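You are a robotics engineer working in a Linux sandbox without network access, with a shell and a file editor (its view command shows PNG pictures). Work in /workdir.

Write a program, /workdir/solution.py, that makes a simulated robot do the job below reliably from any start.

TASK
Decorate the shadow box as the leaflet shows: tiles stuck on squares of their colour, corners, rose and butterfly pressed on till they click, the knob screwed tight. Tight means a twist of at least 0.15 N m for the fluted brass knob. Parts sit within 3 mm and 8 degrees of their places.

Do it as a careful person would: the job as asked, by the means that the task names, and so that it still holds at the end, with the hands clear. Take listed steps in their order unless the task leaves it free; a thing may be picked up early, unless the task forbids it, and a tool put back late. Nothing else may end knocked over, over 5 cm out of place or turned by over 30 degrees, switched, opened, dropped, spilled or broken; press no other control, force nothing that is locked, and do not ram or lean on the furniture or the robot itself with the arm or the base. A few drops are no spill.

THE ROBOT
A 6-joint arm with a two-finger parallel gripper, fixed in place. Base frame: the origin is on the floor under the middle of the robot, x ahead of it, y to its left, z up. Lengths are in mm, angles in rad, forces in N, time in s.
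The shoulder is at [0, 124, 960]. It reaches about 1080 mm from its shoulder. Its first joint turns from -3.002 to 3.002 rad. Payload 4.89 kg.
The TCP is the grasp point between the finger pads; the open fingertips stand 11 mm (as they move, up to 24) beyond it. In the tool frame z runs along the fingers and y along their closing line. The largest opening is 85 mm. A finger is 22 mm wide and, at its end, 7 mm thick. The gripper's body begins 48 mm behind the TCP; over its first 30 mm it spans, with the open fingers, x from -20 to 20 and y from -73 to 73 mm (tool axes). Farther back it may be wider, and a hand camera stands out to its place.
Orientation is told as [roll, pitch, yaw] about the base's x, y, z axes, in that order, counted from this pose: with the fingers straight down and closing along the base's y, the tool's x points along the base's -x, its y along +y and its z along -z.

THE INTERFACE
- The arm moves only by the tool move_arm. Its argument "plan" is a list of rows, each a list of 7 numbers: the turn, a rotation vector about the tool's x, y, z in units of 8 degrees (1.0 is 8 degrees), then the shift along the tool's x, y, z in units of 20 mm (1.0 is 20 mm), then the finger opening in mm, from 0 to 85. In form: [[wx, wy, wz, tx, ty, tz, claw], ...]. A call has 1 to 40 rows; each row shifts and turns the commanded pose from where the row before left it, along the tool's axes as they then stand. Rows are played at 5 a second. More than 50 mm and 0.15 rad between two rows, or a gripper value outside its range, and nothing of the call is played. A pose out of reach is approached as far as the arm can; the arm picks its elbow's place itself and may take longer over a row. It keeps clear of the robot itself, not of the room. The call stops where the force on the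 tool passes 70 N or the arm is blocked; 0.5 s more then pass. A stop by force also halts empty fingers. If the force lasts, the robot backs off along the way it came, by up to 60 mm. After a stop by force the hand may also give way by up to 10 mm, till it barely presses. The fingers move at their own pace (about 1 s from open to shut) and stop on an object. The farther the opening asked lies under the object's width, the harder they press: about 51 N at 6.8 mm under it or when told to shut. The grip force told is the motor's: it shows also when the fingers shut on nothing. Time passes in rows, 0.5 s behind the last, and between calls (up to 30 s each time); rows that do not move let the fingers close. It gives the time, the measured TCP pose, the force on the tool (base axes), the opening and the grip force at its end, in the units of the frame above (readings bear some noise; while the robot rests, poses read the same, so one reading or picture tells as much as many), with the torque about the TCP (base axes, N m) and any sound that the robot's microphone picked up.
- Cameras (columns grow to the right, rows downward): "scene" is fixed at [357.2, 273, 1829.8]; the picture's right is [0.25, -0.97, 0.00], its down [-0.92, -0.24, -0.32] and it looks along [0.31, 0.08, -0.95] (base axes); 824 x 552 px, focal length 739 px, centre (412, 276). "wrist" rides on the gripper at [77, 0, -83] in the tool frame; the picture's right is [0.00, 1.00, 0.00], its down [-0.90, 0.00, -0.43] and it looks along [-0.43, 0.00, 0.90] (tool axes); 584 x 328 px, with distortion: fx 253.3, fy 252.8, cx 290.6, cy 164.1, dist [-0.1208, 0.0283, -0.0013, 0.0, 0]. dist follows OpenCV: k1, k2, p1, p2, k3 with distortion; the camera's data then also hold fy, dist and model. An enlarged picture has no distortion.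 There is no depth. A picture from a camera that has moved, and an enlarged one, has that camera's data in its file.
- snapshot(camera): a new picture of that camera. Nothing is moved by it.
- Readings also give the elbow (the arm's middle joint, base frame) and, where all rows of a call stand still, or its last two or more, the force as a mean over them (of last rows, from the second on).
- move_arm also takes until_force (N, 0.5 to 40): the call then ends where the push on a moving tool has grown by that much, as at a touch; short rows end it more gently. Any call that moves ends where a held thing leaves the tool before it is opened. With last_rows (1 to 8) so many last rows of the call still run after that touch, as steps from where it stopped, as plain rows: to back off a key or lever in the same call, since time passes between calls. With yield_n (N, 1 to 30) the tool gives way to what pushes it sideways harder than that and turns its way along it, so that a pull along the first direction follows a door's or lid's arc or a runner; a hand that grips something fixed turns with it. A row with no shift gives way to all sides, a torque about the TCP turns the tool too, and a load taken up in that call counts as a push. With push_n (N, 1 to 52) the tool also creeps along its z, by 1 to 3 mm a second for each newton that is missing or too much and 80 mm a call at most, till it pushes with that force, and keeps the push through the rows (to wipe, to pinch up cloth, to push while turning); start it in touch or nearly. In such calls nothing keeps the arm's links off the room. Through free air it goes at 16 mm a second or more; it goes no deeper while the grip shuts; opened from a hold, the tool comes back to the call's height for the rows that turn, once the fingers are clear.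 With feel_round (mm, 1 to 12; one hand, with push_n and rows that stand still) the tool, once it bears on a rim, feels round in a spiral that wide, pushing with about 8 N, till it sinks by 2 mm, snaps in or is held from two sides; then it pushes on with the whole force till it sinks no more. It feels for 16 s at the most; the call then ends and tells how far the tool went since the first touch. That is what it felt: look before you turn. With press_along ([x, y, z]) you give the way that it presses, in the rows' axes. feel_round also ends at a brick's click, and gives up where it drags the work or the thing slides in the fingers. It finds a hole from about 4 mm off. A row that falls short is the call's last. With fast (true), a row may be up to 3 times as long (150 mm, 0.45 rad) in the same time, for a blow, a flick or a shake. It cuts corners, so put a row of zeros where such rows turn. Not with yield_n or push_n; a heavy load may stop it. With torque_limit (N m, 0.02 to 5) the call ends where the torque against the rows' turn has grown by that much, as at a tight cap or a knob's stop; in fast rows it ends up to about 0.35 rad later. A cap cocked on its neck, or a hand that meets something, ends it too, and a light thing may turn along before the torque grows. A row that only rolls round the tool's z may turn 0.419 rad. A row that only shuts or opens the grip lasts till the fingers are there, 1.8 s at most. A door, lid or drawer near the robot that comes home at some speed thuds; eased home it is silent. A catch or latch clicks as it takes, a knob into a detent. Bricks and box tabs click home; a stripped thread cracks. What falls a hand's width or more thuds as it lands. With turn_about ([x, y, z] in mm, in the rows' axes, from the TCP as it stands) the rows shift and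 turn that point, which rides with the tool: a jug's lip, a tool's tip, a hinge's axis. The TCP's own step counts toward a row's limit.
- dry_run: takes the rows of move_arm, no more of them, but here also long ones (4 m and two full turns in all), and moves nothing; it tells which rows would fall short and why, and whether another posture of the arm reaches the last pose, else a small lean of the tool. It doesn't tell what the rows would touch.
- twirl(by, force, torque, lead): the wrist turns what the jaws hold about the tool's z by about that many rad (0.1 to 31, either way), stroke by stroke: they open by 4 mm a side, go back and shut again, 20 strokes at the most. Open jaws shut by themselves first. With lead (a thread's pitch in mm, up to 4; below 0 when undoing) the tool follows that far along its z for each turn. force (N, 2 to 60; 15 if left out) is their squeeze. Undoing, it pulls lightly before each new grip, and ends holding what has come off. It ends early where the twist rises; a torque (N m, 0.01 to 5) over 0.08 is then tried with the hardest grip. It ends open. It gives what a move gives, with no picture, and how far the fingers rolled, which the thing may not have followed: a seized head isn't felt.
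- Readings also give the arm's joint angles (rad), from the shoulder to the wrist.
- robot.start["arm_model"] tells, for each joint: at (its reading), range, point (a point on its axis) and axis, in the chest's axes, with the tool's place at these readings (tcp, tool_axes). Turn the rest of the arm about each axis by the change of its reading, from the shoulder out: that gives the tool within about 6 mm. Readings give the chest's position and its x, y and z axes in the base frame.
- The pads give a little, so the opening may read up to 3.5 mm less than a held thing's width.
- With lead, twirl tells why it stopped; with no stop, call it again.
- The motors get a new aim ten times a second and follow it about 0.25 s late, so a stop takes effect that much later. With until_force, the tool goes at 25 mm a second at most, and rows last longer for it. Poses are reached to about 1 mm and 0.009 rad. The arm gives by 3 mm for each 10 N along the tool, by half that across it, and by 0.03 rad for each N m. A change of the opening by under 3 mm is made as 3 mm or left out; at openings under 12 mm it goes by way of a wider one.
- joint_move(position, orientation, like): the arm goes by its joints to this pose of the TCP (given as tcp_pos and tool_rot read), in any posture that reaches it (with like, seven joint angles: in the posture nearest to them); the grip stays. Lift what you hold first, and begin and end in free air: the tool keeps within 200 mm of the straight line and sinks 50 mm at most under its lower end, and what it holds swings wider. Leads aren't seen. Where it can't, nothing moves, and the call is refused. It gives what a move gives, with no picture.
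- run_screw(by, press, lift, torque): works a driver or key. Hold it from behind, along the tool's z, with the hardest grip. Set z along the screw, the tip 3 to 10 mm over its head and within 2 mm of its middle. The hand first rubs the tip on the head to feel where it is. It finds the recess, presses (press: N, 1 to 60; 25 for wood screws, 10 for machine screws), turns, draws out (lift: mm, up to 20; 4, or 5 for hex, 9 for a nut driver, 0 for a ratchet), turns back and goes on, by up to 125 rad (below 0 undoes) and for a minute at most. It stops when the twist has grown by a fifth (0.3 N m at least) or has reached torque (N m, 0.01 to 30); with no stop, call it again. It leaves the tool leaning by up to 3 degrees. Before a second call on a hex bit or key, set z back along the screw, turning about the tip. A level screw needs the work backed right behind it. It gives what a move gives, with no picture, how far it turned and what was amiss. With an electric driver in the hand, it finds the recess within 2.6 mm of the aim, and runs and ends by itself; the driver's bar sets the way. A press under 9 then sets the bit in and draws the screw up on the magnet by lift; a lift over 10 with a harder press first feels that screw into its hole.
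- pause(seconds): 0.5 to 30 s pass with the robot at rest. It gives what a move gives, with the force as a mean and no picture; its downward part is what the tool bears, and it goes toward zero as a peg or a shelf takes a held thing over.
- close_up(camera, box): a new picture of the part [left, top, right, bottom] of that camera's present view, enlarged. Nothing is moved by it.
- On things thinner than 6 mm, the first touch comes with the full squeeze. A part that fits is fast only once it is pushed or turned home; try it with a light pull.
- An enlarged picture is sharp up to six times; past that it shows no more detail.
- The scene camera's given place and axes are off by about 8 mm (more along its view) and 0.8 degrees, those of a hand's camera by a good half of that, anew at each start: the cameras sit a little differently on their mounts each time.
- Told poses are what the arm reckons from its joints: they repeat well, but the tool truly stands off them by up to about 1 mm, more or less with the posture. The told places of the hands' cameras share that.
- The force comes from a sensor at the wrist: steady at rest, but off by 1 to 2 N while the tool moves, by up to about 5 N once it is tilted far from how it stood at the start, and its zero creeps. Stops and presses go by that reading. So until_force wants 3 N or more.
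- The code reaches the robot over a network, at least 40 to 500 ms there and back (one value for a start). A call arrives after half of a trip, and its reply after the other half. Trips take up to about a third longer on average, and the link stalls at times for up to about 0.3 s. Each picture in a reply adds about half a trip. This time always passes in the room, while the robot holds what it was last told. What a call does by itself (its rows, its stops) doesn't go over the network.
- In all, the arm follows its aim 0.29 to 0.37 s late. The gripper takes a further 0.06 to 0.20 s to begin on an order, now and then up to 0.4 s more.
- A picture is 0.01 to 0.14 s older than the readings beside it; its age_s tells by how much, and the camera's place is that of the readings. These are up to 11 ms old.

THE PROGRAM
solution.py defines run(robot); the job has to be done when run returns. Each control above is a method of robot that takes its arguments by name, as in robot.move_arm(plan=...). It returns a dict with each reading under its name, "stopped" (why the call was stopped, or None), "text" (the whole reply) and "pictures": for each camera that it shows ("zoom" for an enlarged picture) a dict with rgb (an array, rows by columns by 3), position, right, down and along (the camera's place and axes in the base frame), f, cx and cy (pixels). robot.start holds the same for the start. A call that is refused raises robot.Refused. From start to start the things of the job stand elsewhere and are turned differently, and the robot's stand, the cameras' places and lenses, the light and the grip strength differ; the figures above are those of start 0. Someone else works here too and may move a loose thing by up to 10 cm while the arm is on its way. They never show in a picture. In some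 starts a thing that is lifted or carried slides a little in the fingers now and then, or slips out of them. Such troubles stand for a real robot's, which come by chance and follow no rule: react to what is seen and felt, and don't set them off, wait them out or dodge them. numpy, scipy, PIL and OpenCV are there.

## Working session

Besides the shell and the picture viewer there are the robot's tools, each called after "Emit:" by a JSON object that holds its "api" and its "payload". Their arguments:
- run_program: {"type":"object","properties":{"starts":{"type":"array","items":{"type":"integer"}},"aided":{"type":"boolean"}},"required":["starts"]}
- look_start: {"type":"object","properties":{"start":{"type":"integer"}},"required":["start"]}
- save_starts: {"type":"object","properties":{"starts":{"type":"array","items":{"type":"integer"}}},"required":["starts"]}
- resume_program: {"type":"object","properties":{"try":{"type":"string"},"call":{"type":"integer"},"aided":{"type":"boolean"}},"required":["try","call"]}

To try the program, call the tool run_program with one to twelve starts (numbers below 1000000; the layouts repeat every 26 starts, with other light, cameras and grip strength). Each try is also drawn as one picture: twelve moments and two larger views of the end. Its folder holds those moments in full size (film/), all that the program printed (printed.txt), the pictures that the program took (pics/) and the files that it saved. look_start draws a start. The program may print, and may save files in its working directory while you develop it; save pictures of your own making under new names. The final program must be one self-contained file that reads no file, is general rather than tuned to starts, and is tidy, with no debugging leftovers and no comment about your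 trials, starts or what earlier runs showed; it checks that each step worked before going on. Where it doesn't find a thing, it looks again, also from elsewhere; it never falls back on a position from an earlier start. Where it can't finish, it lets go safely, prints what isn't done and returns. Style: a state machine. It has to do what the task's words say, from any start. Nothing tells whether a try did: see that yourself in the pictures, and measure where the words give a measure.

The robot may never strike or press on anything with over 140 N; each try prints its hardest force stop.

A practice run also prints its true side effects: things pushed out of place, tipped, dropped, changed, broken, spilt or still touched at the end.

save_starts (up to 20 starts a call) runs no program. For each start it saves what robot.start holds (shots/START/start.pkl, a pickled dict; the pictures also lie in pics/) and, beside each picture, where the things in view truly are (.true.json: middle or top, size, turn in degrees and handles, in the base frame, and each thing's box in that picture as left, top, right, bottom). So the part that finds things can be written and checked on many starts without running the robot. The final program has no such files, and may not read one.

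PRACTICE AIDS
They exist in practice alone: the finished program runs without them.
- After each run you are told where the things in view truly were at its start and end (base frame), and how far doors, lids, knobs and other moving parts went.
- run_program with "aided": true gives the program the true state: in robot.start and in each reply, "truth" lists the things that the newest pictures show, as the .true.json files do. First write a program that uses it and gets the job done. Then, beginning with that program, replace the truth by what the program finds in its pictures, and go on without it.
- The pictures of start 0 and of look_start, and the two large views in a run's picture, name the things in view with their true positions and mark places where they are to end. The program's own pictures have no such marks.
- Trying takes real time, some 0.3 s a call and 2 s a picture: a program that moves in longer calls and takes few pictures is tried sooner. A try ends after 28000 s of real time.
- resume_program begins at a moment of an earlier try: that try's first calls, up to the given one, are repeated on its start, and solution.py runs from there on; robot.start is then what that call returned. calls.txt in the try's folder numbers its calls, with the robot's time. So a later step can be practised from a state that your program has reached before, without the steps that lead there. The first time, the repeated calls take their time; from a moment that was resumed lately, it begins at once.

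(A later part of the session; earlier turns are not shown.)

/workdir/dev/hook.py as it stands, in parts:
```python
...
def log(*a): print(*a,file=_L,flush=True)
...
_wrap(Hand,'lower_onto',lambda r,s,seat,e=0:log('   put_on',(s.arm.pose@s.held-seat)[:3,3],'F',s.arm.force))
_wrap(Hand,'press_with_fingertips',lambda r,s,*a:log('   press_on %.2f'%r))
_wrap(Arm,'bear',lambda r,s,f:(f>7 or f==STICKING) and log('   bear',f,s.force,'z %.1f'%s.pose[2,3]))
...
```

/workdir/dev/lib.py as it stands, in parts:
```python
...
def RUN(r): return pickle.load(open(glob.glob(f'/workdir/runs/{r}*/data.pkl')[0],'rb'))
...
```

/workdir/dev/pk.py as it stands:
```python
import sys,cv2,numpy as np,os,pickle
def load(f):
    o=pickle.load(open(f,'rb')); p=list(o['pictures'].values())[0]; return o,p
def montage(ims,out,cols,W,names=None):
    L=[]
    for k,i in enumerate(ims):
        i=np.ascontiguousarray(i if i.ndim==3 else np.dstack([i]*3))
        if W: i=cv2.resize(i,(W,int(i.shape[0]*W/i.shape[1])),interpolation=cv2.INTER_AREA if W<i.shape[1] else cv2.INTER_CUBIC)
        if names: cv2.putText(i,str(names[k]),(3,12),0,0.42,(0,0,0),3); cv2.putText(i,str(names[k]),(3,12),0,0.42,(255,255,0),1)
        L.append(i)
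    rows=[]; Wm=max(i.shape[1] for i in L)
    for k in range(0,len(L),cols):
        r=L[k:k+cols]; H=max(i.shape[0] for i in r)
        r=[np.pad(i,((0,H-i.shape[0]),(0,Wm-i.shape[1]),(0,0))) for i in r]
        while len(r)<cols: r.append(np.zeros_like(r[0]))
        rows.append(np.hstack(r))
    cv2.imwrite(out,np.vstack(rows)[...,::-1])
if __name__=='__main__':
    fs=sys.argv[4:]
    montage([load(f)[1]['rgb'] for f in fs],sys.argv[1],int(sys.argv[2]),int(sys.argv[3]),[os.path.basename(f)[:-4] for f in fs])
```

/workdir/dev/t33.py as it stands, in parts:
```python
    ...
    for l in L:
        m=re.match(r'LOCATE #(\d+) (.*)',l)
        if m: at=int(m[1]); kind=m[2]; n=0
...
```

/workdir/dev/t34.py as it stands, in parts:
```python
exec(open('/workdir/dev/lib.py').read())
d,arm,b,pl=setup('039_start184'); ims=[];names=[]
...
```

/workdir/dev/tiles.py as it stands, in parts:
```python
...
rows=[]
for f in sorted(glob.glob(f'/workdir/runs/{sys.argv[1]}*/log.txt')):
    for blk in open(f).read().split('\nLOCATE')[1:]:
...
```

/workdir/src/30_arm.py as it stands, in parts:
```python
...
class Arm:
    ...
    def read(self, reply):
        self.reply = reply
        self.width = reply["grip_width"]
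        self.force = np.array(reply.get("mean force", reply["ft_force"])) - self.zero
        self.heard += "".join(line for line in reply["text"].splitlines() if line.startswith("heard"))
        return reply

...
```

Emit:
{"api": "run_program", "payload": {"starts": [184,187,196,260,261,263,271,272,273,275,276,277], "aided": true}}

```text
start 184: the program ran to its end; ended at 1664 s after 893 calls; force stops 0; side effects: none; picture: runs/040_start184/film.png
truly, at the start (base frame, mm): gessoed shadow box middle [563.0, 370.0, 758.0], turned -87.0 degrees; teal pearl tile middle [638.0, 115.0, 743.0], turned -120.0 degrees; pink pearl tile middle [679.0, 162.0, 743.0], turned 87.0 degrees; teal pearl tile middle [750.0, 77.0, 734.0], turned -108.0 degrees; pink pearl tile middle [699.0, 101.0, 743.0], turned -107.0 degrees; teal pearl tile middle [466.0, -11.0, 743.0], turned -14.0 degrees; pink pearl tile middle [691.0, -4.0, 743.0], turned -69.0 degrees; teal pearl tile middle [557.0, 183.0, 739.0], turned 154.0 degrees; pink pearl tile middle [444.0, 150.0, 740.0], turned 0.0 degrees; teal pearl tile middle [599.0, -28.0, 743.0], turned -134.0 degrees; pink pearl tile middle [701.0, 59.0, 743.0], turned 164.0 degrees; filigree corner middle [630.0, 782.0, 736.0], turned 45.0 degrees; filigree corner middle [562.0, 696.0, 744.0], turned 96.0 degrees; filigree corner middle [428.0, 562.0, 740.0], turned 173.0 degrees; filigree corner middle [500.0, 609.0, 744.0], turned -168.0 degrees; brass keyhole trim middle [757.0, 664.0, 739.0], turned 144.0 degrees
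truly, at the end (base frame, mm): gessoed shadow box middle [562.0, 372.0, 758.0], turned -87.0 degrees; teal pearl tile middle [617.0, 479.0, 770.0], turned -87.0 degrees; pink pearl tile middle [458.0, 367.0, 770.0], turned 92.0 degrees; teal pearl tile middle [459.0, 338.0, 771.0], turned 3.0 degrees; pink pearl tile middle [462.0, 308.0, 771.0], turned -178.0 degrees; teal pearl tile middle [557.0, 475.0, 771.0], turned 3.0 degrees; pink pearl tile middle [527.0, 474.0, 771.0], turned -87.0 degrees; teal pearl tile middle [456.0, 405.0, 770.0], turned -177.0 degrees; pink pearl tile middle [456.0, 427.0, 770.0], turned 3.0 degrees; teal pearl tile middle [497.0, 473.0, 770.0], turned -87.0 degrees; pink pearl tile middle [587.0, 477.0, 771.0], turned -177.0 degrees; filigree corner middle [465.0, 265.0, 772.0], turned 3.0 degrees; filigree corner middle [668.0, 275.0, 772.0], turned 95.0 degrees; filigree corner middle [659.0, 479.0, 772.0], turned -176.0 degrees; filigree corner middle [455.0, 469.0, 772.0], turned -84.0 degrees; brass keyhole trim middle [664.0, 377.0, 770.0], turned -86.0 degrees
PICK: the fingers did not get the keyhole trim
The box is decorated.
SCORE ok
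TILT [72] [1, 1, 1, 1, 1, 1, 9, 1, 2, 1]

start 187: the program ran to its end; ended at 1592 s after 838 calls; force stops 0; side effects: none; picture: runs/040_start187/film.png
truly, at the start (base frame, mm): gessoed shadow box middle [630.0, 350.0, 758.0], turned -90.0 degrees; teal pearl tile middle [746.0, 156.0, 743.0], turned -82.0 degrees; pink pearl tile middle [495.0, 132.0, 741.0], turned -26.0 degrees; teal pearl tile middle [762.0, -30.0, 742.0], turned 6.0 degrees; pink pearl tile middle [665.0, 11.0, 743.0], turned 100.0 degrees; teal pearl tile middle [575.0, -17.0, 743.0], turned -160.0 degrees; pink pearl tile middle [543.0, 45.0, 743.0], turned -176.0 degrees; teal pearl tile middle [627.0, 150.0, 743.0], turned 88.0 degrees; pink pearl tile middle [570.0, 166.0, 743.0], turned -60.0 degrees; teal pearl tile middle [638.0, 91.0, 743.0], turned 50.0 degrees; pink pearl tile middle [709.0, -35.0, 741.0], turned 49.0 degrees; filigree corner middle [582.0, 766.0, 736.0], turned -169.0 degrees; filigree corner middle [533.0, 553.0, 744.0], turned -84.0 degrees; filigree corner middle [503.0, 738.0, 742.0], turned -73.0 degrees; filigree corner middle [593.0, 613.0, 744.0], turned 180.0 degrees; brass keyhole trim middle [781.0, 647.0, 742.0], turned 177.0 degrees
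truly, at the end (base frame, mm): gessoed shadow box middle [630.0, 351.0, 758.0], turned -90.0 degrees; teal pearl tile middle [528.0, 381.0, 771.0], turned -90.0 degrees; pink pearl tile middle [600.0, 454.0, 771.0], turned 0.0 degrees; teal pearl tile middle [571.0, 454.0, 771.0], turned 0.0 degrees; pink pearl tile middle [660.0, 455.0, 771.0], turned 90.0 degrees; teal pearl tile middle [631.0, 455.0, 771.0], turned 179.0 degrees; pink pearl tile middle [527.0, 292.0, 770.0], turned -90.0 degrees; teal pearl tile middle [527.0, 321.0, 770.0], turned 90.0 degrees; pink pearl tile middle [527.0, 411.0, 770.0], turned 0.0 degrees; teal pearl tile middle [690.0, 455.0, 771.0], turned 90.0 degrees; pink pearl tile middle [527.0, 351.0, 770.0], turned -180.0 degrees; filigree corner middle [732.0, 453.0, 772.0], turned 180.0 degrees; filigree corner middle [528.0, 249.0, 772.0], turned 0.0 degrees; filigree corner middle [528.0, 453.0, 772.0], turned -89.0 degrees; filigree corner middle [732.0, 249.0, 772.0], turned 91.0 degrees; brass keyhole trim middle [733.0, 351.0, 770.0], turned -90.0 degrees
The box is decorated.
SCORE ok
TILT [66] [1, 0, 2, 1, 1, 0, 1, 0, 0, 1]

start 196: the program ran to its end; ended at 2333 s after 1173 calls; force stops 0; side effects: none; picture: runs/040_start196/film.png
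truly, at the start (base frame, mm): gessoed shadow box middle [510.0, 391.0, 758.0], turned -92.0 degrees; teal pearl tile middle [404.0, 135.0, 743.0], turned 13.0 degrees; pink pearl tile middle [652.0, 193.0, 743.0], turned -68.0 degrees; teal pearl tile middle [591.0, 73.0, 743.0], turned -32.0 degrees; pink pearl tile middle [526.0, 4.0, 734.0], turned 27.0 degrees; teal pearl tile middle [698.0, 122.0, 734.0], turned 7.0 degrees; pink pearl tile middle [415.0, 45.0, 743.0], turned 33.0 degrees; teal pearl tile middle [552.0, 206.0, 743.0], turned 62.0 degrees; pink pearl tile middle [472.0, 216.0, 743.0], turned 168.0 degrees; teal pearl tile middle [537.0, 48.0, 743.0], turned 9.0 degrees; pink pearl tile middle [675.0, 80.0, 743.0], turned 6.0 degrees; filigree corner middle [439.0, 735.0, 744.0], turned -90.0 degrees; filigree corner middle [439.0, 677.0, 744.0], turned 0.0 degrees; filigree corner middle [550.0, 829.0, 736.0], turned -76.0 degrees; filigree corner middle [476.0, 613.0, 744.0], turned 173.0 degrees; brass keyhole trim middle [606.0, 726.0, 742.0], turned 164.0 degrees
truly, at the end (base frame, mm): gessoed shadow box middle [509.0, 391.0, 758.0], turned -92.0 degrees; teal pearl tile middle [408.0, 424.0, 770.0], turned 88.0 degrees; pink pearl tile middle [405.0, 335.0, 771.0], turned -92.0 degrees; teal pearl tile middle [512.0, 494.0, 771.0], turned -2.0 degrees; pink pearl tile middle [541.0, 494.0, 771.0], turned 88.0 degrees; teal pearl tile middle [406.0, 362.0, 770.0], turned 88.0 degrees; pink pearl tile middle [406.0, 394.0, 770.0], turned 89.0 degrees; teal pearl tile middle [572.0, 492.0, 770.0], turned 88.0 degrees; pink pearl tile middle [482.0, 495.0, 770.0], turned 178.0 degrees; teal pearl tile middle [452.0, 496.0, 771.0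], turned -1.0 degrees; pink pearl tile middle [409.0, 453.0, 771.0], turned 88.0 degrees; filigree corner middle [410.0, 496.0, 772.0], turned -90.0 degrees; filigree corner middle [404.0, 292.0, 772.0], turned -2.0 degrees; filigree corner middle [608.0, 286.0, 772.0], turned 89.0 degrees; filigree corner middle [614.0, 490.0, 772.0], turned 179.0 degrees; brass keyhole trim middle [476.0, 615.0, 742.0], turned -168.0 degrees
FASTEN: the pink tile does not go down to its square
AIM: the arm did not get there (stopped in row 5: the held thing left the tool; the commanded pose is now the measured one)
AIM: the arm did not get there (stopped in row 10: the held thing left the tool; the commanded pose is now the measured one)
LOCATE: no keyhole trim lies where one seemed to
PICK: the fingers did not get the keyhole trim
PICK: the fingers did not get the keyhole trim
PICK: the fingers did not get the keyhole trim
LOCATE: no keyhole trim lies where one seemed to
PICK: the fingers did not get the keyhole trim
LOCATE: no keyhole trim lies where one seemed to
PICK: the fingers did not get the keyhole trim
LOCATE: no keyhole trim lies where one seemed to
LOCATE: no keyhole trim lies where one seemed to
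PICK: the fingers did not get the keyhole trim
LOCATE: no keyhole trim lies where one seemed to
PICK: the fingers did not get the keyhole trim
LOCATE: no keyhole trim lies where one seemed to
PICK: the fingers did not get the keyhole trim
LOCATE: no keyhole trim lies where one seemed to
PICK: the fingers did not get the keyhole trim
PICK: the fingers did not get the keyhole trim
LOCATE: no keyhole trim lies where one seemed to
PICK: the fingers did not get the keyhole trim
LOCATE: no keyhole trim lies where one seemed to
PICK: the fingers did not get the keyhole trim
PICK: the fingers did not get the keyhole trim
LOCATE: no keyhole trim lies where one seemed to
PICK: the fingers did not get the keyhole trim
Not done: keyhole trim, knob, rose, butterfly.
SCORE ['teal 2.2/0/0', 'keyh 266.0/76/180']

start 260: the program ran to its end; ended at 1789 s after 926 calls; force stops 0; side effects: none; picture: runs/040_start260/film.png
truly, at the start (base frame, mm): gessoed shadow box middle [673.0, 339.0, 758.0], turned -92.0 degrees; teal pearl tile middle [536.0, 57.0, 734.0], turned -75.0 degrees; pink pearl tile middle [779.0, 154.0, 743.0], turned 111.0 degrees; teal pearl tile middle [611.0, 66.0, 743.0], turned 127.0 degrees; pink pearl tile middle [810.0, -17.0, 743.0], turned -69.0 degrees; teal pearl tile middle [790.0, 66.0, 743.0], turned -69.0 degrees; pink pearl tile middle [614.0, 10.0, 743.0], turned 95.0 degrees; teal pearl tile middle [679.0, 167.0, 743.0], turned 75.0 degrees; pink pearl tile middle [788.0, 110.0, 743.0], turned 36.0 degrees; teal pearl tile middle [674.0, 81.0, 743.0], turned 56.0 degrees; pink pearl tile middle [768.0, -45.0, 738.0], turned 151.0 degrees; filigree corner middle [616.0, 559.0, 744.0], turned -60.0 degrees; filigree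 corner middle [606.0, 664.0, 744.0], turned 151.0 degrees; filigree corner middle [741.0, 772.0, 736.0], turned -137.0 degrees; filigree corner middle [559.0, 753.0, 737.0], turned 26.0 degrees; brass keyhole trim middle [795.0, 630.0, 742.0], turned -90.0 degrees
truly, at the end (base frame, mm): gessoed shadow box middle [673.0, 339.0, 758.0], turned -93.0 degrees; teal pearl tile middle [568.0, 314.0, 771.0], turned -2.0 degrees; pink pearl tile middle [571.0, 353.0, 770.0], turned 87.0 degrees; teal pearl tile middle [738.0, 439.0, 771.0], turned 87.0 degrees; pink pearl tile middle [573.0, 405.0, 770.0], turned -3.0 degrees; teal pearl tile middle [679.0, 443.0, 771.0], turned -92.0 degrees; pink pearl tile middle [568.0, 284.0, 770.0], turned 88.0 degrees; teal pearl tile middle [571.0, 375.0, 771.0], turned 177.0 degrees; pink pearl tile middle [708.0, 440.0, 770.0], turned -3.0 degrees; teal pearl tile middle [618.0, 444.0, 771.0], turned 87.0 degrees; pink pearl tile middle [649.0, 443.0, 770.0], turned 87.0 degrees; filigree corner middle [576.0, 446.0, 772.0], turned -92.0 degrees; filigree corner middle [770.0, 233.0, 772.0], turned 86.0 degrees; filigree corner middle [780.0, 436.0, 772.0], turned 177.0 degrees; filigree corner middle [566.0, 242.0, 772.0], turned -3.0 degrees; brass keyhole trim middle [776.0, 334.0, 770.0], turned -93.0 degrees
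PICK: the fingers did not get the knob
LOCATE: no knob lies where one seemed to
LOCATE: no knob lies where one seemed to
The box is decorated.
SCORE ok
TILT [62] [1, 1, 1, 1, 1, 1, 1, 9, 1, 1]

start 261: the program ran to its end; ended at 1948 s after 914 calls; force stops 0; side effects: none; picture: runs/040_start261/film.png
truly, at the start (base frame, mm): gessoed shadow box middle [610.0, -34.0, 758.0], turned 98.0 degrees; teal pearl tile middle [558.0, -219.0, 740.0], turned -31.0 degrees; pink pearl tile middle [517.0, -233.0, 743.0], turned 95.0 degrees; teal pearl tile middle [824.0, -291.0, 734.0], turned -175.0 degrees; pink pearl tile middle [745.0, -425.0, 742.0], turned -80.0 degrees; teal pearl tile middle [746.0, -319.0, 743.0], turned -105.0 degrees; pink pearl tile middle [549.0, -296.0, 743.0], turned -85.0 degrees; teal pearl tile middle [668.0, -244.0, 743.0], turned -173.0 degrees; pink pearl tile middle [496.0, -343.0, 740.0], turned 115.0 degrees; teal pearl tile middle [653.0, -405.0, 743.0], turned 71.0 degrees; pink pearl tile middle [728.0, -376.0, 743.0], turned 142.0 degrees; filigree corner middle [540.0, 290.0, 744.0], turned -90.0 degrees; filigree corner middle [687.0, 254.0, 744.0], turned 72.0 degrees; filigree corner middle [511.0, 368.0, 736.0], turned 113.0 degrees; filigree corner middle [608.0, 251.0, 744.0], turned 128.0 degrees; brass keyhole trim middle [769.0, 246.0, 742.0], turned 81.0 degrees
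truly, at the end (base frame, mm): gessoed shadow box middle [610.0, -34.0, 758.0], turned 98.0 degrees; teal pearl tile middle [625.0, -135.0, 771.0], turned 98.0 degrees; pink pearl tile middle [703.0, 41.0, 770.0], turned 98.0 degrees; teal pearl tile middle [708.0, 11.0, 771.0], turned 8.0 degrees; pink pearl tile middle [654.0, -131.0, 770.0], turned 8.0 degrees; teal pearl tile middle [565.0, -144.0, 771.0], turned -81.0 degrees; pink pearl tile middle [712.0, -19.0, 771.0], turned -81.0 degrees; teal pearl tile middle [717.0, -49.0, 771.0], turned -172.0 degrees; pink pearl tile middle [721.0, -79.0, 771.0], turned 9.0 degrees; teal pearl tile middle [684.0, -127.0, 771.0], turned 99.0 degrees; pink pearl tile middle [595.0, -140.0, 771.0], turned -172.0 degrees; filigree corner middle [494.0, 53.0, 772.0], turned -81.0 degrees; filigree corner middle [696.0, 82.0, 772.0], turned -171.0 degrees; filigree corner middle [726.0, -120.0, 772.0], turned 99.0 degrees; filigree corner middle [524.0, -149.0, 772.0], turned 8.0 degrees; brass keyhole trim middle [508.0, -49.0, 770.0], turned 99.0 degrees
PICK: the corner is not where it was
LOCATE: no rose lies where one seemed to
LOCATE: no rose lies where one seemed to
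LOCATE: no rose lies where one seemed to
LOCATE: no rose lies where one seemed to
LOCATE: no rose lies where one seemed to
LOCATE: no rose lies where one seemed to
LOCATE: no rose lies where one seemed to
LOCATE: no rose lies where one seemed to
LOCATE: no rose lies where one seemed to
LOCATE: no rose lies where one seemed to
LOCATE: no rose lies where one seemed to
LOCATE: no rose lies where one seemed to
LOCATE: no rose lies where one seemed to
LOCATE: no rose lies where one seemed to
LOCATE: no rose lies where one seemed to
LOCATE: no rose lies where one seemed to
No rose is to be found.
Not done: rose.
SCORE ok

start 263: the program ran to its end; ended at 1538 s after 824 calls; force stops 0; side effects: none; picture: runs/040_start263/film.png
truly, at the start (base frame, mm): gessoed shadow box middle [620.0, 355.0, 758.0], turned -86.0 degrees; teal pearl tile middle [738.0, 121.0, 743.0], turned -102.0 degrees; pink pearl tile middle [714.0, 181.0, 739.0], turned -117.0 degrees; teal pearl tile middle [791.0, -6.0, 734.0], turned 91.0 degrees; pink pearl tile middle [522.0, 16.0, 743.0], turned -151.0 degrees; teal pearl tile middle [660.0, -40.0, 739.0], turned -114.0 degrees; pink pearl tile middle [605.0, 70.0, 743.0], turned 47.0 degrees; teal pearl tile middle [650.0, 122.0, 743.0], turned -90.0 degrees; pink pearl tile middle [646.0, 185.0, 738.0], turned 48.0 degrees; teal pearl tile middle [653.0, 20.0, 743.0], turned 162.0 degrees; pink pearl tile middle [792.0, 95.0, 739.0], turned -157.0 degrees; filigree corner middle [659.0, 556.0, 744.0], turned -158.0 degrees; filigree corner middle [539.0, 627.0, 744.0], turned 0.0 degrees; filigree corner middle [593.0, 699.0, 744.0], turned 90.0 degrees; filigree corner middle [567.0, 788.0, 736.0],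 turned -23.0 degrees; brass keyhole trim middle [789.0, 699.0, 741.0], turned 167.0 degrees
truly, at the end (base frame, mm): gessoed shadow box middle [620.0, 356.0, 758.0], turned -86.0 degrees; teal pearl tile middle [614.0, 459.0, 771.0], turned -86.0 degrees; pink pearl tile middle [584.0, 457.0, 770.0], turned -176.0 degrees; teal pearl tile middle [515.0, 387.0, 770.0], turned -176.0 degrees; pink pearl tile middle [513.0, 409.0, 770.0], turned -176.0 degrees; teal pearl tile middle [553.0, 455.0, 770.0], turned 4.0 degrees; pink pearl tile middle [643.0, 461.0, 771.0], turned 94.0 degrees; teal pearl tile middle [520.0, 320.0, 770.0], turned -87.0 degrees; pink pearl tile middle [522.0, 289.0, 770.0], turned 93.0 degrees; teal pearl tile middle [673.0, 463.0, 770.0], turned -176.0 degrees; pink pearl tile middle [517.0, 349.0, 770.0], turned 4.0 degrees; filigree corner middle [715.0, 464.0, 772.0], turned -176.0 degrees; filigree corner middle [525.0, 247.0, 772.0], turned 4.0 degrees; filigree corner middle [728.0, 261.0, 772.0], turned 93.0 degrees; filigree corner middle [511.0, 451.0, 772.0], turned -86.0 degrees; brass keyhole trim middle [723.0, 362.0, 770.0], turned -85.0 degrees
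The box is decorated.
SCORE ok
TILT [70] [1, 1, 1, 1, 1, 1, 8, 1, 1, 1]

start 271: the program ran to its end; ended at 1931 s after 911 calls; force stops 0; side effects: none; picture: runs/040_start271/film.png
truly, at the start (base frame, mm): gessoed shadow box middle [558.0, 451.0, 758.0], turned -95.0 degrees; teal pearl tile middle [607.0, 275.0, 740.0], turned -63.0 degrees; pink pearl tile middle [562.0, 212.0, 743.0], turned 119.0 degrees; teal pearl tile middle [591.0, 123.0, 743.0], turned 147.0 degrees; pink pearl tile middle [687.0, 83.0, 743.0], turned -129.0 degrees; teal pearl tile middle [490.0, 101.0, 743.0], turned 169.0 degrees; pink pearl tile middle [745.0, 128.0, 739.0], turned -65.0 degrees; teal pearl tile middle [686.0, 224.0, 743.0], turned 170.0 degrees; pink pearl tile middle [509.0, 275.0, 740.0], turned -51.0 degrees; teal pearl tile middle [531.0, 53.0, 734.0], turned -175.0 degrees; pink pearl tile middle [508.0, 156.0, 743.0], turned -40.0 degrees; filigree corner middle [447.0, 861.0, 736.0], turned -115.0 degrees; filigree corner middle [436.0, 763.0, 742.0], turned -172.0 degrees; filigree corner middle [554.0, 876.0, 736.0], turned 180.0 degrees; filigree corner middle [434.0, 687.0, 740.0], turned 108.0 degrees; brass keyhole trim middle [718.0, 779.0, 742.0], turned -97.0 degrees
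truly, at the end (base frame, mm): gessoed shadow box middle [558.0, 451.0, 758.0], turned -95.0 degrees; teal pearl tile middle [453.0, 429.0, 770.0], turned 86.0 degrees; pink pearl tile middle [596.0, 551.0, 771.0], turned 86.0 degrees; teal pearl tile middle [626.0, 550.0, 770.0], turned 176.0 degrees; pink pearl tile middle [451.0, 400.0, 771.0], turned -95.0 degrees; teal pearl tile middle [567.0, 554.0, 771.0], turned 176.0 degrees; pink pearl tile middle [460.0, 519.0, 770.0], turned -5.0 degrees; teal pearl tile middle [458.0, 497.0, 770.0], turned 175.0 degrees; pink pearl tile middle [456.0, 459.0, 770.0], turned 86.0 degrees; teal pearl tile middle [507.0, 559.0, 770.0], turned -94.0 degrees; pink pearl tile middle [537.0, 556.0, 771.0], turned -4.0 degrees; filigree corner middle [465.0, 561.0, 772.0], turned -94.0 degrees; filigree corner middle [652.0, 341.0, 772.0], turned 84.0 degrees; filigree corner middle [668.0, 545.0, 772.0], turned 175.0 degrees; filigree corner middle [448.0, 357.0, 772.0], turned -4.0 degrees; brass keyhole trim middle [661.0, 443.0, 770.0], turned -94.0 degrees
The box is decorated.
SCORE ok
TILT [58] [1, 1, 1, 1, 2, 1, 7, 1, 1, 1]

start 272: the program ran to its end; ended at 68 s after 99 calls; force stops 0; side effects: none; picture: runs/040_start272/film.png
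truly, at the start (base frame, mm): gessoed shadow box middle [570.0, 409.0, 758.0], turned -7.0 degrees; teal pearl tile middle [611.0, 230.0, 739.0], turned -140.0 degrees; pink pearl tile middle [698.0, 232.0, 739.0], turned 12.0 degrees; teal pearl tile middle [653.0, 23.0, 743.0], turned 14.0 degrees; pink pearl tile middle [728.0, 64.0, 743.0], turned -18.0 degrees; teal pearl tile middle [611.0, 51.0, 743.0], turned 94.0 degrees; pink pearl tile middle [604.0, 118.0, 743.0], turned -117.0 degrees; teal pearl tile middle [464.0, 178.0, 743.0], turned -119.0 degrees; pink pearl tile middle [678.0, 162.0, 743.0], turned -69.0 degrees; teal pearl tile middle [705.0, 13.0, 740.0], turned -103.0 degrees; pink pearl tile middle [495.0, 34.0, 743.0], turned 162.0 degrees; filigree corner middle [617.0, 840.0, 736.0], turned -3.0 degrees; filigree corner middle [467.0, 725.0, 744.0], turned 170.0 degrees; filigree corner middle [543.0, 663.0, 744.0], turned 180.0 degrees; brass keyhole trim middle [782.0, 743.0, 734.0], turned 141.0 degrees; fluted brass knob middle [537.0, 831.0, 746.0], turned 146.0 degrees
truly, at the end (base frame, mm): gessoed shadow box middle [570.0, 409.0, 758.0], turned -7.0 degrees; teal pearl tile middle [611.0, 230.0, 739.0], turned -140.0 degrees; pink pearl tile middle [698.0, 232.0, 739.0], turned 12.0 degrees; teal pearl tile middle [653.0, 23.0, 743.0], turned 14.0 degrees; pink pearl tile middle [728.0, 64.0, 743.0], turned -18.0 degrees; teal pearl tile middle [611.0, 51.0, 743.0], turned 94.0 degrees; pink pearl tile middle [604.0, 118.0, 743.0], turned -117.0 degrees; pink pearl tile middle [678.0, 162.0, 743.0], turned -69.0 degrees; teal pearl tile middle [705.0, 13.0, 740.0], turned -103.0 degrees; filigree corner middle [617.0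, 840.0, 736.0], turned -3.0 degrees; filigree corner middle [467.0, 725.0, 744.0], turned 170.0 degrees; filigree corner middle [454.0, 636.0, 746.0], turned -50.0 degrees; filigree corner middle [543.0, 663.0, 744.0], turned 180.0 degrees; brass keyhole trim middle [782.0, 743.0, 734.0], turned 141.0 degrees; fluted brass knob middle [537.0, 831.0, 746.0], turned 146.0 degrees; resin rose middle [645.0, 634.0, 746.0], turned 37.0 degrees
ND_BOX: the box is not in sight
FIND_BOX: the box is not in sight
FIND_BOX: the box is not in sight
FIND_BOX: the box is not in sight
FIND_BOX: the box is not in sight
FIND_BOX: the box is not in sight
FIND_BOX: the box is not in sight
FIND_BOX: the box is not in sight
FIND_BOX: the box is not in sight
FIND_BOX: the box is not in sight
FIND_BOX: the box is not in sight
FIND_BOX: the box is not in sight
FIND_BOX: the box is not in sight
FIND_BOX: the box is not in sight
FIND_BOX: the box is not in sight
FIND_BOX: the box is not in sight
FIND_BOX: the box is not in sight
FIND_BOX: the box is not in sight
FIND_BOX: the box is not in sight
FIND_BOX: the box is not in sight
FIND_BOX: the box is not in sight
FIND_BOX: the box is not in sight
FIND_BOX: the box is not in sight
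FIND_BOX: the box is not in sight
FIND_BOX: the box is not in sight
FIND_BOX: the box is not in sight
FIND_BOX: the box is not in sight
FIND_BOX: the box is not in sight
FIND_BOX: the box is not in sight
FIND_BOX: the box is not in sight
FIND_BOX: the box is not in sight
FIND_BOX: the box is not in sight
FIND_BOX: the box is not in sight
FIND_BOX: the box is not in sight
FIND_BOX: the box is not in sight
FIND_BOX: the box is not in sight
FIND_BOX: the box is not in sight
FIND_BOX: the box is not in sight
FIND_BOX: the box is not in sight
FIND_BOX: the box is not in sight
FIND_BOX: the box is not in sight
FIND_BOX: the box is not in sight
FIND_BOX: the box is not in sight
FIND_BOX: the box is not in sight
FIND_BOX: the box is not in sight
FIND_BOX: the box is not in sight
FIND_BOX: the box is not in sight
FIND_BOX: the box is not in sight
FIND_BOX: the box is not in sight
FIND_BOX: the box is not in sight
FIND_BOX: the box is not in sight
FIND_BOX: the box is not in sight
FIND_BOX: the box is not in sight
FIND_BOX: the box is not in sight
FIND_BOX: the box is not in sight
FIND_BOX: the box is not in sight
FIND_BOX: the box is not in sight
FIND_BOX: the box is not in sight
FIND_BOX: the box is not in sight
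FIND_BOX: the box is not in sight
FIND_BOX: the box is not in sight
FIND_BOX: the box is not in sight
FIND_BOX: the box is not in sight
FIND_BOX: the box is not in sight
FIND_BOX: the box is not in sight
FIND_BOX: the box is not in sight
FIND_BOX: the box is not in sight
FIND_BOX: the box is not in sight
FIND_BOX: the box is not in sight
FIND_BOX: the box is not in sight
FIND_BOX: the box is not in sight
FIND_BOX: the box is not in sight
FIND_BOX: the box is not in sight
Not done: anything.

start 273: the program ran to its end; ended at 1763 s after 957 calls; force stops 0; side effects: none; picture: runs/040_start273/film.png
truly, at the start (base frame, mm): gessoed shadow box middle [657.0, -82.0, 758.0], turned -2.0 degrees; teal pearl tile middle [720.0, -288.0, 743.0], turned -116.0 degrees; pink pearl tile middle [661.0, -323.0, 743.0], turned 152.0 degrees; teal pearl tile middle [822.0, -485.0, 740.0], turned -61.0 degrees; pink pearl tile middle [599.0, -444.0, 743.0], turned 5.0 degrees; teal pearl tile middle [808.0, -397.0, 743.0], turned 59.0 degrees; pink pearl tile middle [836.0, -353.0, 740.0], turned -71.0 degrees; teal pearl tile middle [792.0, -312.0, 743.0], turned -154.0 degrees; pink pearl tile middle [538.0, -413.0, 738.0], turned 170.0 degrees; teal pearl tile middle [716.0, -403.0, 743.0], turned 53.0 degrees; pink pearl tile middle [604.0, -383.0, 743.0], turned -30.0 degrees; filigree corner middle [552.0, 271.0, 746.0], turned -2.0 degrees; filigree corner middle [728.0, 324.0, 736.0], turned 96.0 degrees; filigree corner middle [627.0, 245.0, 744.0], turned 161.0 degrees; filigree corner middle [542.0, 146.0, 742.0], turned 26.0 degrees; brass keyhole trim middle [758.0, 130.0, 742.0], turned 40.0 degrees
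truly, at the end (base frame, mm): gessoed shadow box middle [655.0, -81.0, 758.0], turned -2.0 degrees; teal pearl tile middle [682.0, -186.0, 770.0], turned -92.0 degrees; pink pearl tile middle [710.0, -187.0, 771.0], turned 177.0 degrees; teal pearl tile middle [555.0, -17.0, 771.0], turned -92.0 degrees; pink pearl tile middle [554.0, -47.0, 771.0], turned 88.0 degrees; teal pearl tile middle [553.0, -75.0, 771.0], turned -3.0 degrees; pink pearl tile middle [552.0, -107.0, 771.0], turned -92.0 degrees; teal pearl tile middle [550.0, -137.0, 770.0], turned 87.0 degrees; pink pearl tile middle [650.0, -184.0, 770.0], turned 177.0 degrees; teal pearl tile middle [620.0, -182.0, 770.0], turned 88.0 degrees; pink pearl tile middle [591.0, -181.0, 770.0], turned -2.0 degrees; filigree corner middle [549.0, -179.0, 772.0], turned -4.0 degrees; filigree corner middle [753.0, -187.0, 772.0], turned 83.0 degrees; filigree corner middle [762.0, 16.0, 772.0], turned 178.0 degrees; filigree corner middle [558.0, 25.0, 772.0], turned -93.0 degrees; brass keyhole trim middle [659.0, 22.0, 770.0], turned -2.0 degrees
LOCATE: no rose lies where one seemed to
LOCATE: no rose lies where one seemed to
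LOCATE: no rose lies where one seemed to
LOCATE: no rose lies where one seemed to
LOCATE: no rose lies where one seemed to
LOCATE: no rose lies where one seemed to
LOCATE: no rose lies where one seemed to
The box is decorated.
SCORE ok
TILT [73] [1, 1, 3, 1, 1, 1, 2, 1, 1, 2]

start 275: the program ran to its end; ended at 1972 s after 929 calls; force stops 0; side effects: none; picture: runs/040_start275/film.png
truly, at the start (base frame, mm): gessoed shadow box middle [574.0, 469.0, 758.0], turned -93.0 degrees; teal pearl tile middle [461.0, 265.0, 743.0], turned 52.0 degrees; pink pearl tile middle [608.0, 217.0, 743.0], turned 97.0 degrees; teal pearl tile middle [537.0, 131.0, 743.0], turned 148.0 degrees; pink pearl tile middle [708.0, 139.0, 743.0], turned 87.0 degrees; teal pearl tile middle [467.0, 108.0, 743.0], turned 22.0 degrees; pink pearl tile middle [590.0, 105.0, 743.0], turned 31.0 degrees; teal pearl tile middle [684.0, 277.0, 740.0], turned 116.0 degrees; pink pearl tile middle [628.0, 268.0, 742.0], turned -11.0 degrees; teal pearl tile middle [510.0, 182.0, 743.0], turned 99.0 degrees; pink pearl tile middle [638.0, 72.0, 743.0], turned 159.0 degrees; filigree corner middle [461.0, 795.0, 744.0], turned 101.0 degrees; filigree corner middle [510.0, 677.0, 744.0], turned -147.0 degrees; filigree corner middle [602.0, 789.0, 744.0], turned -57.0 degrees; filigree corner middle [627.0, 887.0, 736.0], turned 23.0 degrees; brass keyhole trim middle [711.0, 736.0, 742.0], turned -32.0 degrees
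truly, at the end (base frame, mm): gessoed shadow box middle [573.0, 469.0, 758.0], turned -93.0 degrees; teal pearl tile middle [639.0, 571.0, 771.0], turned -3.0 degrees; pink pearl tile middle [468.0, 416.0, 770.0], turned 87.0 degrees; teal pearl tile middle [519.0, 576.0, 770.0], turned 178.0 degrees; pink pearl tile middle [474.0, 536.0, 770.0], turned 87.0 degrees; teal pearl tile middle [468.0, 445.0, 771.0], turned 87.0 degrees; pink pearl tile middle [471.0, 475.0, 770.0], turned -3.0 degrees; teal pearl tile middle [471.0, 505.0, 770.0], turned 87.0 degrees; pink pearl tile middle [608.0, 572.0, 771.0], turned -2.0 degrees; teal pearl tile middle [579.0, 573.0, 770.0], turned 87.0 degrees; pink pearl tile middle [549.0, 575.0, 771.0], turned 177.0 degrees; filigree corner middle [670.0, 362.0, 772.0], turned 89.0 degrees; filigree corner middle [681.0, 566.0, 772.0], turned 178.0 degrees; filigree corner middle [477.0, 577.0, 772.0], turned -90.0 degrees; filigree corner middle [466.0, 373.0, 772.0], turned -4.0 degrees; brass keyhole trim middle [676.0, 464.0, 770.0], turned -92.0 degrees
PICK: the fingers did not get the keyhole trim
The box is decorated.
SCORE ok
TILT [54] [1, 2, 1, 2, 2, 2, 1, 1, 1, 2]

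start 276: the program ran to its end; ended at 1758 s after 885 calls; force stops 0; side effects: none; picture: runs/040_start276/film.png
truly, at the start (base frame, mm): gessoed shadow box middle [562.0, 362.0, 758.0], turned -86.0 degrees; teal pearl tile middle [507.0, 173.0, 742.0], turned 57.0 degrees; pink pearl tile middle [624.0, 185.0, 734.0], turned 102.0 degrees; teal pearl tile middle [684.0, 74.0, 743.0], turned -40.0 degrees; pink pearl tile middle [706.0, -25.0, 743.0], turned 87.0 degrees; teal pearl tile middle [737.0, 26.0, 740.0], turned 100.0 degrees; pink pearl tile middle [490.0, 54.0, 743.0], turned -95.0 degrees; teal pearl tile middle [443.0, 56.0, 740.0], turned -152.0 degrees; pink pearl tile middle [441.0, 139.0, 739.0], turned 54.0 degrees; teal pearl tile middle [637.0, -39.0, 739.0], turned 150.0 degrees; pink pearl tile middle [564.0, -46.0, 734.0], turned 61.0 degrees; filigree corner middle [428.0, 739.0, 737.0], turned 87.0 degrees; filigree corner middle [469.0, 664.0, 744.0], turned -141.0 degrees; filigree corner middle [623.0, 782.0, 736.0], turned 59.0 degrees; filigree corner middle [643.0, 557.0, 744.0], turned -97.0 degrees; brass keyhole trim middle [799.0, 672.0, 734.0], turned 43.0 degrees
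truly, at the end (base frame, mm): gessoed shadow box middle [562.0, 363.0, 758.0], turned -86.0 degrees; teal pearl tile middle [611.0, 498.0, 765.0], turned 2.0 degrees; pink pearl tile middle [463.0, 297.0, 770.0], turned -177.0 degrees; teal pearl tile middle [555.0, 466.0, 770.0], turned 4.0 degrees; pink pearl tile middle [460.0, 357.0, 770.0], turned 93.0 degrees; teal pearl tile middle [461.0, 326.0, 771.0], turned -176.0 degrees; pink pearl tile middle [526.0, 464.0, 771.0], turned -86.0 degrees; teal pearl tile middle [457.0, 387.0, 770.0], turned -86.0 degrees; pink pearl tile middle [456.0, 417.0, 770.0], turned 94.0 degrees; teal pearl tile middle [496.0, 463.0, 770.0], turned -176.0 degrees; pink pearl tile middle [585.0, 468.0, 770.0], turned 4.0 degrees; filigree corner middle [670.0, 268.0, 772.0], turned 93.0 degrees; filigree corner middle [657.0, 472.0, 772.0], turned -177.0 degrees; filigree corner middle [467.0, 255.0, 772.0], turned 4.0 degrees; filigree corner middle [454.0, 458.0, 772.0], turned -85.0 degrees; brass keyhole trim middle [665.0, 370.0, 770.0], turned -86.0 degrees
The box is decorated.
SCORE ok
TILT [72] [2, 1, 1, 1, 29, 2, 1, 1, 1, 1]

start 277: the program ran to its end; ended at 1745 s after 846 calls; force stops 0; side effects: none; picture: runs/040_start277/film.png
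truly, at the start (base frame, mm): gessoed shadow box middle [545.0, -325.0, 758.0], turned -136.0 degrees; teal pearl tile middle [480.0, -502.0, 734.0], turned -54.0 degrees; pink pearl tile middle [262.0, -440.0, 741.0], turned -76.0 degrees; teal pearl tile middle [425.0, -620.0, 743.0], turned 151.0 degrees; pink pearl tile middle [335.0, -604.0, 743.0], turned 148.0 degrees; teal pearl tile middle [275.0, -566.0, 743.0], turned 139.0 degrees; pink pearl tile middle [287.0, -482.0, 743.0], turned 171.0 degrees; teal pearl tile middle [409.0, -480.0, 743.0], turned -112.0 degrees; pink pearl tile middle [362.0, -450.0, 743.0], turned 152.0 degrees; teal pearl tile middle [223.0, -503.0, 743.0], turned 180.0 degrees; pink pearl tile middle [419.0, -675.0, 743.0], turned 14.0 degrees; filigree corner middle [696.0, -22.0, 744.0], turned 122.0 degrees; filigree corner middle [807.0, 2.0, 736.0], turned -155.0 degrees; filigree corner middle [889.0, -76.0, 736.0], turned 139.0 degrees; filigree corner middle [749.0, -90.0, 744.0], turned -14.0 degrees; brass keyhole trim middle [855.0, -258.0, 741.0], turned 144.0 degrees
truly, at the end (base frame, mm): gessoed shadow box middle [546.0, -323.0, 758.0], turned -136.0 degrees; teal pearl tile middle [663.0, -294.0, 771.0], turned 44.0 degrees; pink pearl tile middle [517.0, -207.0, 770.0], turned 43.0 degrees; teal pearl tile middle [621.0, -165.0, 739.0], turned 135.0 degrees; pink pearl tile middle [599.0, -228.0, 770.0], turned 134.0 degrees; teal pearl tile middle [621.0, -251.0, 771.0], turned 134.0 degrees; pink pearl tile middle [474.0, -249.0, 770.0], turned 134.0 degrees; teal pearl tile middle [496.0, -228.0, 771.0], turned -136.0 degrees; pink pearl tile middle [641.0, -272.0, 770.0], turned 134.0 degrees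; teal pearl tile middle [453.0, -270.0, 770.0], turned -136.0 degrees; pink pearl tile middle [432.0, -291.0, 770.0], turned -46.0 degrees; filigree corner middle [402.0, -321.0, 772.0], turned -46.0 degrees; filigree corner middle [690.0, -324.0, 772.0], turned 134.0 degrees; filigree corner middle [545.0, -467.0, 772.0], turned 44.0 degrees; filigree corner middle [548.0, -178.0, 772.0], turned -135.0 degrees; brass keyhole trim middle [618.0, -396.0, 770.0], turned -136.0 degrees
The box is decorated.
SCORE ok
TILT [72] [29, 2, 1, 1, 1, 1, 1, 1, 1, 1]
```

```bash
cd /workdir; cat > dev/t35.py <<'E'
exec(open('/workdir/dev/lib.py').read())
import re
for f in sorted(glob.glob(f'runs/{sys.argv[1]}*/log.txt')):
    r=f.split('/')[1]; T=[l for l in open(f.replace('log','printed')) if l.startswith('TILT [')]
    if not T: continue
    mv=eval(T[0][T[0].rindex('['):]); L=open(f).read().split('LOCATE #')[1:]; d=RUN(r); snaps={k:pickle.loads(v)['done'] for k,v in d['snaps'].items()}; ks=sorted(snaps); out=[]
    for blk in L:
        if 'tile' not in blk.split('\n')[0] or 'press_on' not in blk: continue
        at=int(blk.split()[0]); nx=[k for k in ks if k>at][0]; a=max(k for k in ks if k<=at); i=[i for i in range(10) if snaps[nx][i] and not snaps[a][i]]
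        if not i: continue
        F=np.fromstring(re.findall(r'put_on.*F \[(.*)\]',blk)[-1],sep=' '); B=np.fromstring(re.findall(r'bear 3.5 \[(.*)\]',blk)[-1],sep=' ')
        out.append('%s%d:%.1f/%.1f,%.1f/%.1f'%('**' if mv[i[0]]>5 else '',i[0],F[2],np.hypot(*F[:2]),B[2],np.hypot(*B[:2])))
    print(r[-3:],*out)
E
python dev/t35.py 040; python dev/t35.py 035_start187
```

```text
184 9:6.2/1.0,3.5/1.1 4:6.2/1.6,2.3/0.5 7:4.6/2.0,2.4/0.9 2:5.7/0.6,2.7/0.8 3:4.8/1.8,2.3/0.5 0:5.1/0.2,3.2/0.5 1:5.8/0.8,2.6/0.7 5:7.1/1.6,2.8/0.4 **6:5.7/1.3,3.5/1.3 8:5.1/0.2,3.6/0.5
187 8:4.7/1.6,3.2/0.6 4:6.2/1.1,2.5/0.4 6:4.8/1.2,2.2/0.5 3:6.0/1.4,3.1/0.3 2:6.3/1.2,2.6/0.4 1:5.3/0.7,3.0/0.8 5:5.6/0.9,2.4/0.4 7:7.1/1.4,3.3/0.7 0:4.6/1.1,3.1/0.2 9:4.7/1.0,2.9/0.3
260 9:5.9/1.5,3.4/0.9 4:5.3/2.7,2.7/0.7 **7:4.7/0.4,2.6/0.8 3:6.1/1.5,2.2/0.4 2:5.8/1.6,3.2/1.1 0:5.7/1.5,2.4/0.4 6:4.8/1.3,2.8/0.1 1:6.2/0.6,3.3/0.7 5:4.8/1.3,2.4/0.2 8:4.7/0.5,3.3/0.7
263 8:4.7/1.2,2.9/0.6 3:6.5/1.4,2.6/0.2 5:5.0/1.3,3.2/0.2 4:6.2/1.6,2.2/0.3 2:5.0/1.6,2.8/0.2 1:6.3/2.0,3.1/0.6 7:4.5/0.7,2.3/0.7 9:5.1/0.8,3.0/0.5 0:6.7/2.0,3.0/0.2 **6:4.7/1.4,2.7/0.5
271 9:5.6/1.6,3.2/0.4 4:4.8/0.9,2.9/0.4 3:6.2/1.7,2.5/0.4 2:6.1/1.6,2.4/0.3 **6:4.8/1.1,2.4/0.5 1:4.6/0.8,2.6/0.5 0:6.3/1.4,2.7/0.3 5:6.0/1.3,2.6/0.3 8:4.9/1.0,3.2/0.6 7:4.8/1.3,3.1/0.6
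273 3:6.2/1.5,2.3/0.6 9:5.0/2.6,3.0/0.3 8:6.1/1.5,2.5/1.3 1:6.6/1.0,2.7/0.6 6:5.1/0.4,2.9/0.3 0:6.1/1.1,2.9/0.7 7:5.1/1.9,2.6/0.8 2:5.4/1.6,2.8/0.8 4:5.1/1.0,2.5/0.3 5:5.0/1.2,2.7/0.4
275 9:4.7/1.0,4.4/0.1 4:5.3/1.4,2.6/0.1 3:4.8/0.8,3.0/0.1 7:5.8/1.1,3.3/0.8 1:7.0/1.2,2.9/0.7 5:6.2/1.3,2.4/0.7 2:6.1/2.4,2.4/0.4 0:4.8/0.6,3.2/0.4 6:6.8/2.4,2.7/0.5 8:4.7/1.4,3.9/1.3
276 9:5.9/0.9,3.5/0.4 7:7.4/1.8,2.8/0.4 **4:4.7/0.5,3.1/0.5 3:4.9/1.1,2.4/0.3 2:4.9/1.2,3.3/0.1 5:6.1/1.0,2.5/0.2 0:5.4/0.4,3.0/0.3 6:5.7/0.6,3.2/0.1 8:5.2/1.5,2.8/0.1 1:6.6/1.5,3.3/0.4
277 6:5.0/1.4,3.1/0.3 8:5.1/0.6,2.5/0.4 4:4.7/1.8,3.0/0.2 3:4.8/1.0,2.6/0.5 2:4.6/1.2,2.6/0.1 1:4.6/1.4,2.3/0.5 9:4.6/1.2,2.9/0.7 5:5.3/0.1,2.4/0.2 **0:4.8/1.1,2.8/0.5 7:5.0/1.6,3.3/0.7
187 **8:5.5/1.2,3.0/1.0 4:4.6/0.8,2.9/0.6 3:6.5/1.8,2.4/0.7 6:4.6/0.9,3.2/0.3 2:5.1/1.1,3.2/0.6 1:4.7/1.0,2.3/0.1 5:4.8/1.5,2.2/0.7 7:4.6/1.4,3.0/0.7 **0:4.5/1.5,2.7/0.7 9:6.1/1.4,2.3/0.8
```

```bash
cd /workdir; sed -n '/^TREAT/,/^Job.fasten/p' runs/034_start142/solution.py; for r in runs/0{29,30,31,32,33}*; do echo $r $(grep -h TILT $r/printed.txt | cut -c1-290); done; for r in 030 031 032; do grep -h "^TREAT" $(ls -d runs/$r*|head -1)/solution.py; done
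```

```text
TREAT=[('shove',15),('gripped',25)]*5; DONE=[]
def _tip(j):
    arm=j.arm; arm.grip(0)
    axes=swing(arm.aim[:3,2],-UP)@arm.aim[:3,:3]; tool=frame(apply(j.seat,(9+tip_length(0))*UP),axes)
    arm.approach(shifted(tool,10*UP)); arm.approach(shifted(tool,2*UP)); arm.rest(); arm.tare()
def _to(arm,f):
    for k in range(20):
        if arm.force[2]>f-1: break
        arm.play([shifted(arm.aim,-(0.35 if f<9 else 1.5)*UP)]*3)
def _f(j):
    h=j.hand; arm=j.arm; how,f=TREAT[len(DONE)%10]; note=''
    if how=='gripped':
        h.set_tile(j.seat); arm.bear(f); arm.play([shifted(arm.aim,1.5*arm.pose[:3,1]*[1,1,0])]*3); arm.bear(4)
    else:
        tool=j.seat@inverse(h.held); arm.approach(shifted(tool,18*UP)); arm.settle(shifted(tool,2*UP))
    y=arm.pose[:3,1]*[1,1,0]; j.part.pose=j.seat
    if how=='side':
        arm.grip(28); b=arm.aim
        for d in (3,3.6,4.2,4.8,0,-1.5,-2.2,-2.9,-3.5,0): arm.play([shifted(b,d*y)]*6)
    h.let_go(20)
    if how in('tip','down','shove'):
        _tip(j); _to(arm,f); arm.rest(4)
        if how=='down': arm.bear(5); arm.rest(4)
        if how=='shove': arm.play([shifted(arm.aim,1.5*y)]*3)
        note='[%.1f/%.1f]'%(arm.force[2],np.linalg.norm(arm.force[:2]))
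        arm.move(shifted(arm.aim,30*UP),step=5)
    h.press_with_fingertips(j.seat); DONE.append((how+note,j.place)); j.place.done=True; j.effort=0
    return State.CHOOSE
Job.fasten=_f
runs/029_start142 TILT none0:60 grip15:90 grip35:30 tip5:1 tip10:1 tip15:1 tip15:1 tip25:1 tip40:1 long15:1
runs/029_start169
runs/029_start175 TILT none0:8 grip15:30 grip35:32 tip5:8 tip10:6 tip15:8 tip15:3 tip25:30 tip40:4 long15:5
runs/030_start142
runs/030_start169
runs/030_start175
runs/031_start142
runs/031_start169
runs/031_start175
runs/032_start142
runs/032_start169
runs/033_start142 TILT tip[4.8/0.8]:1>1 shove[16.0/5.8]:1>29 side:1>28 tip[7.3/1.9]:1>1 down[4.7/1.9]:1>1 tip[2.9/0.5]:1>2 tip[2.4/0.5]:1>2 drop:1>31 shove[4.8/3.0]:1>1 gripped:1>1
runs/033_start169 TILT tip[5.5/1.1]:1>2 shove[15.1/3.5]:1>29 side:1>1 tip[7.1/1.4]:1>1 down[4.7/1.6]:1>30 tip[2.7/0.2]:1>1 tip[1.1/0.0]:1>1 drop:1>29 shove[6.4/3.6]:1>1 gripped:1>1
runs/033_start175 TILT tip[5.7/0.9]:1>1 shove[17.3/6.5]:1>1 side:1>30 tip[8.5/2.1]:1>1 down[4.9/1.9]:1>1 tip[2.3/0.3]:1>1 tip[1.7/0.4]:1>1 drop:1>30 shove[4.8/2.7]:1>1 gripped:1>30
runs/033_start194
runs/033_start195 TILT tip[5.5/1.0]:1>4 shove[15.2/3.0]:2>62 side:1>33 tip[7.9/1.7]:2>8 down[6.4/1.3]:1>9 tip[2.4/0.8]:1>9 tip[2.2/0.5]:1>9 drop:1>30 shove[6.3/3.9]:1>3 gripped:1>7
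runs/033_start201 TILT tip[5.4/0.4]:1>1 shove[15.1/5.9]:1>30 side:1>29 tip[8.1/1.7]:1>1 down[5.6/3.0]:1>1 tip[2.5/0.7]:1>2 tip[2.1/0.2]:1>1 drop:1>30 shove[4.8/2.8]:1>28 gripped:2>2
TREAT=[5,10,15,25,40,7]; DONE=[]
TREAT=[6,15,30,10]; DONE=[]
```

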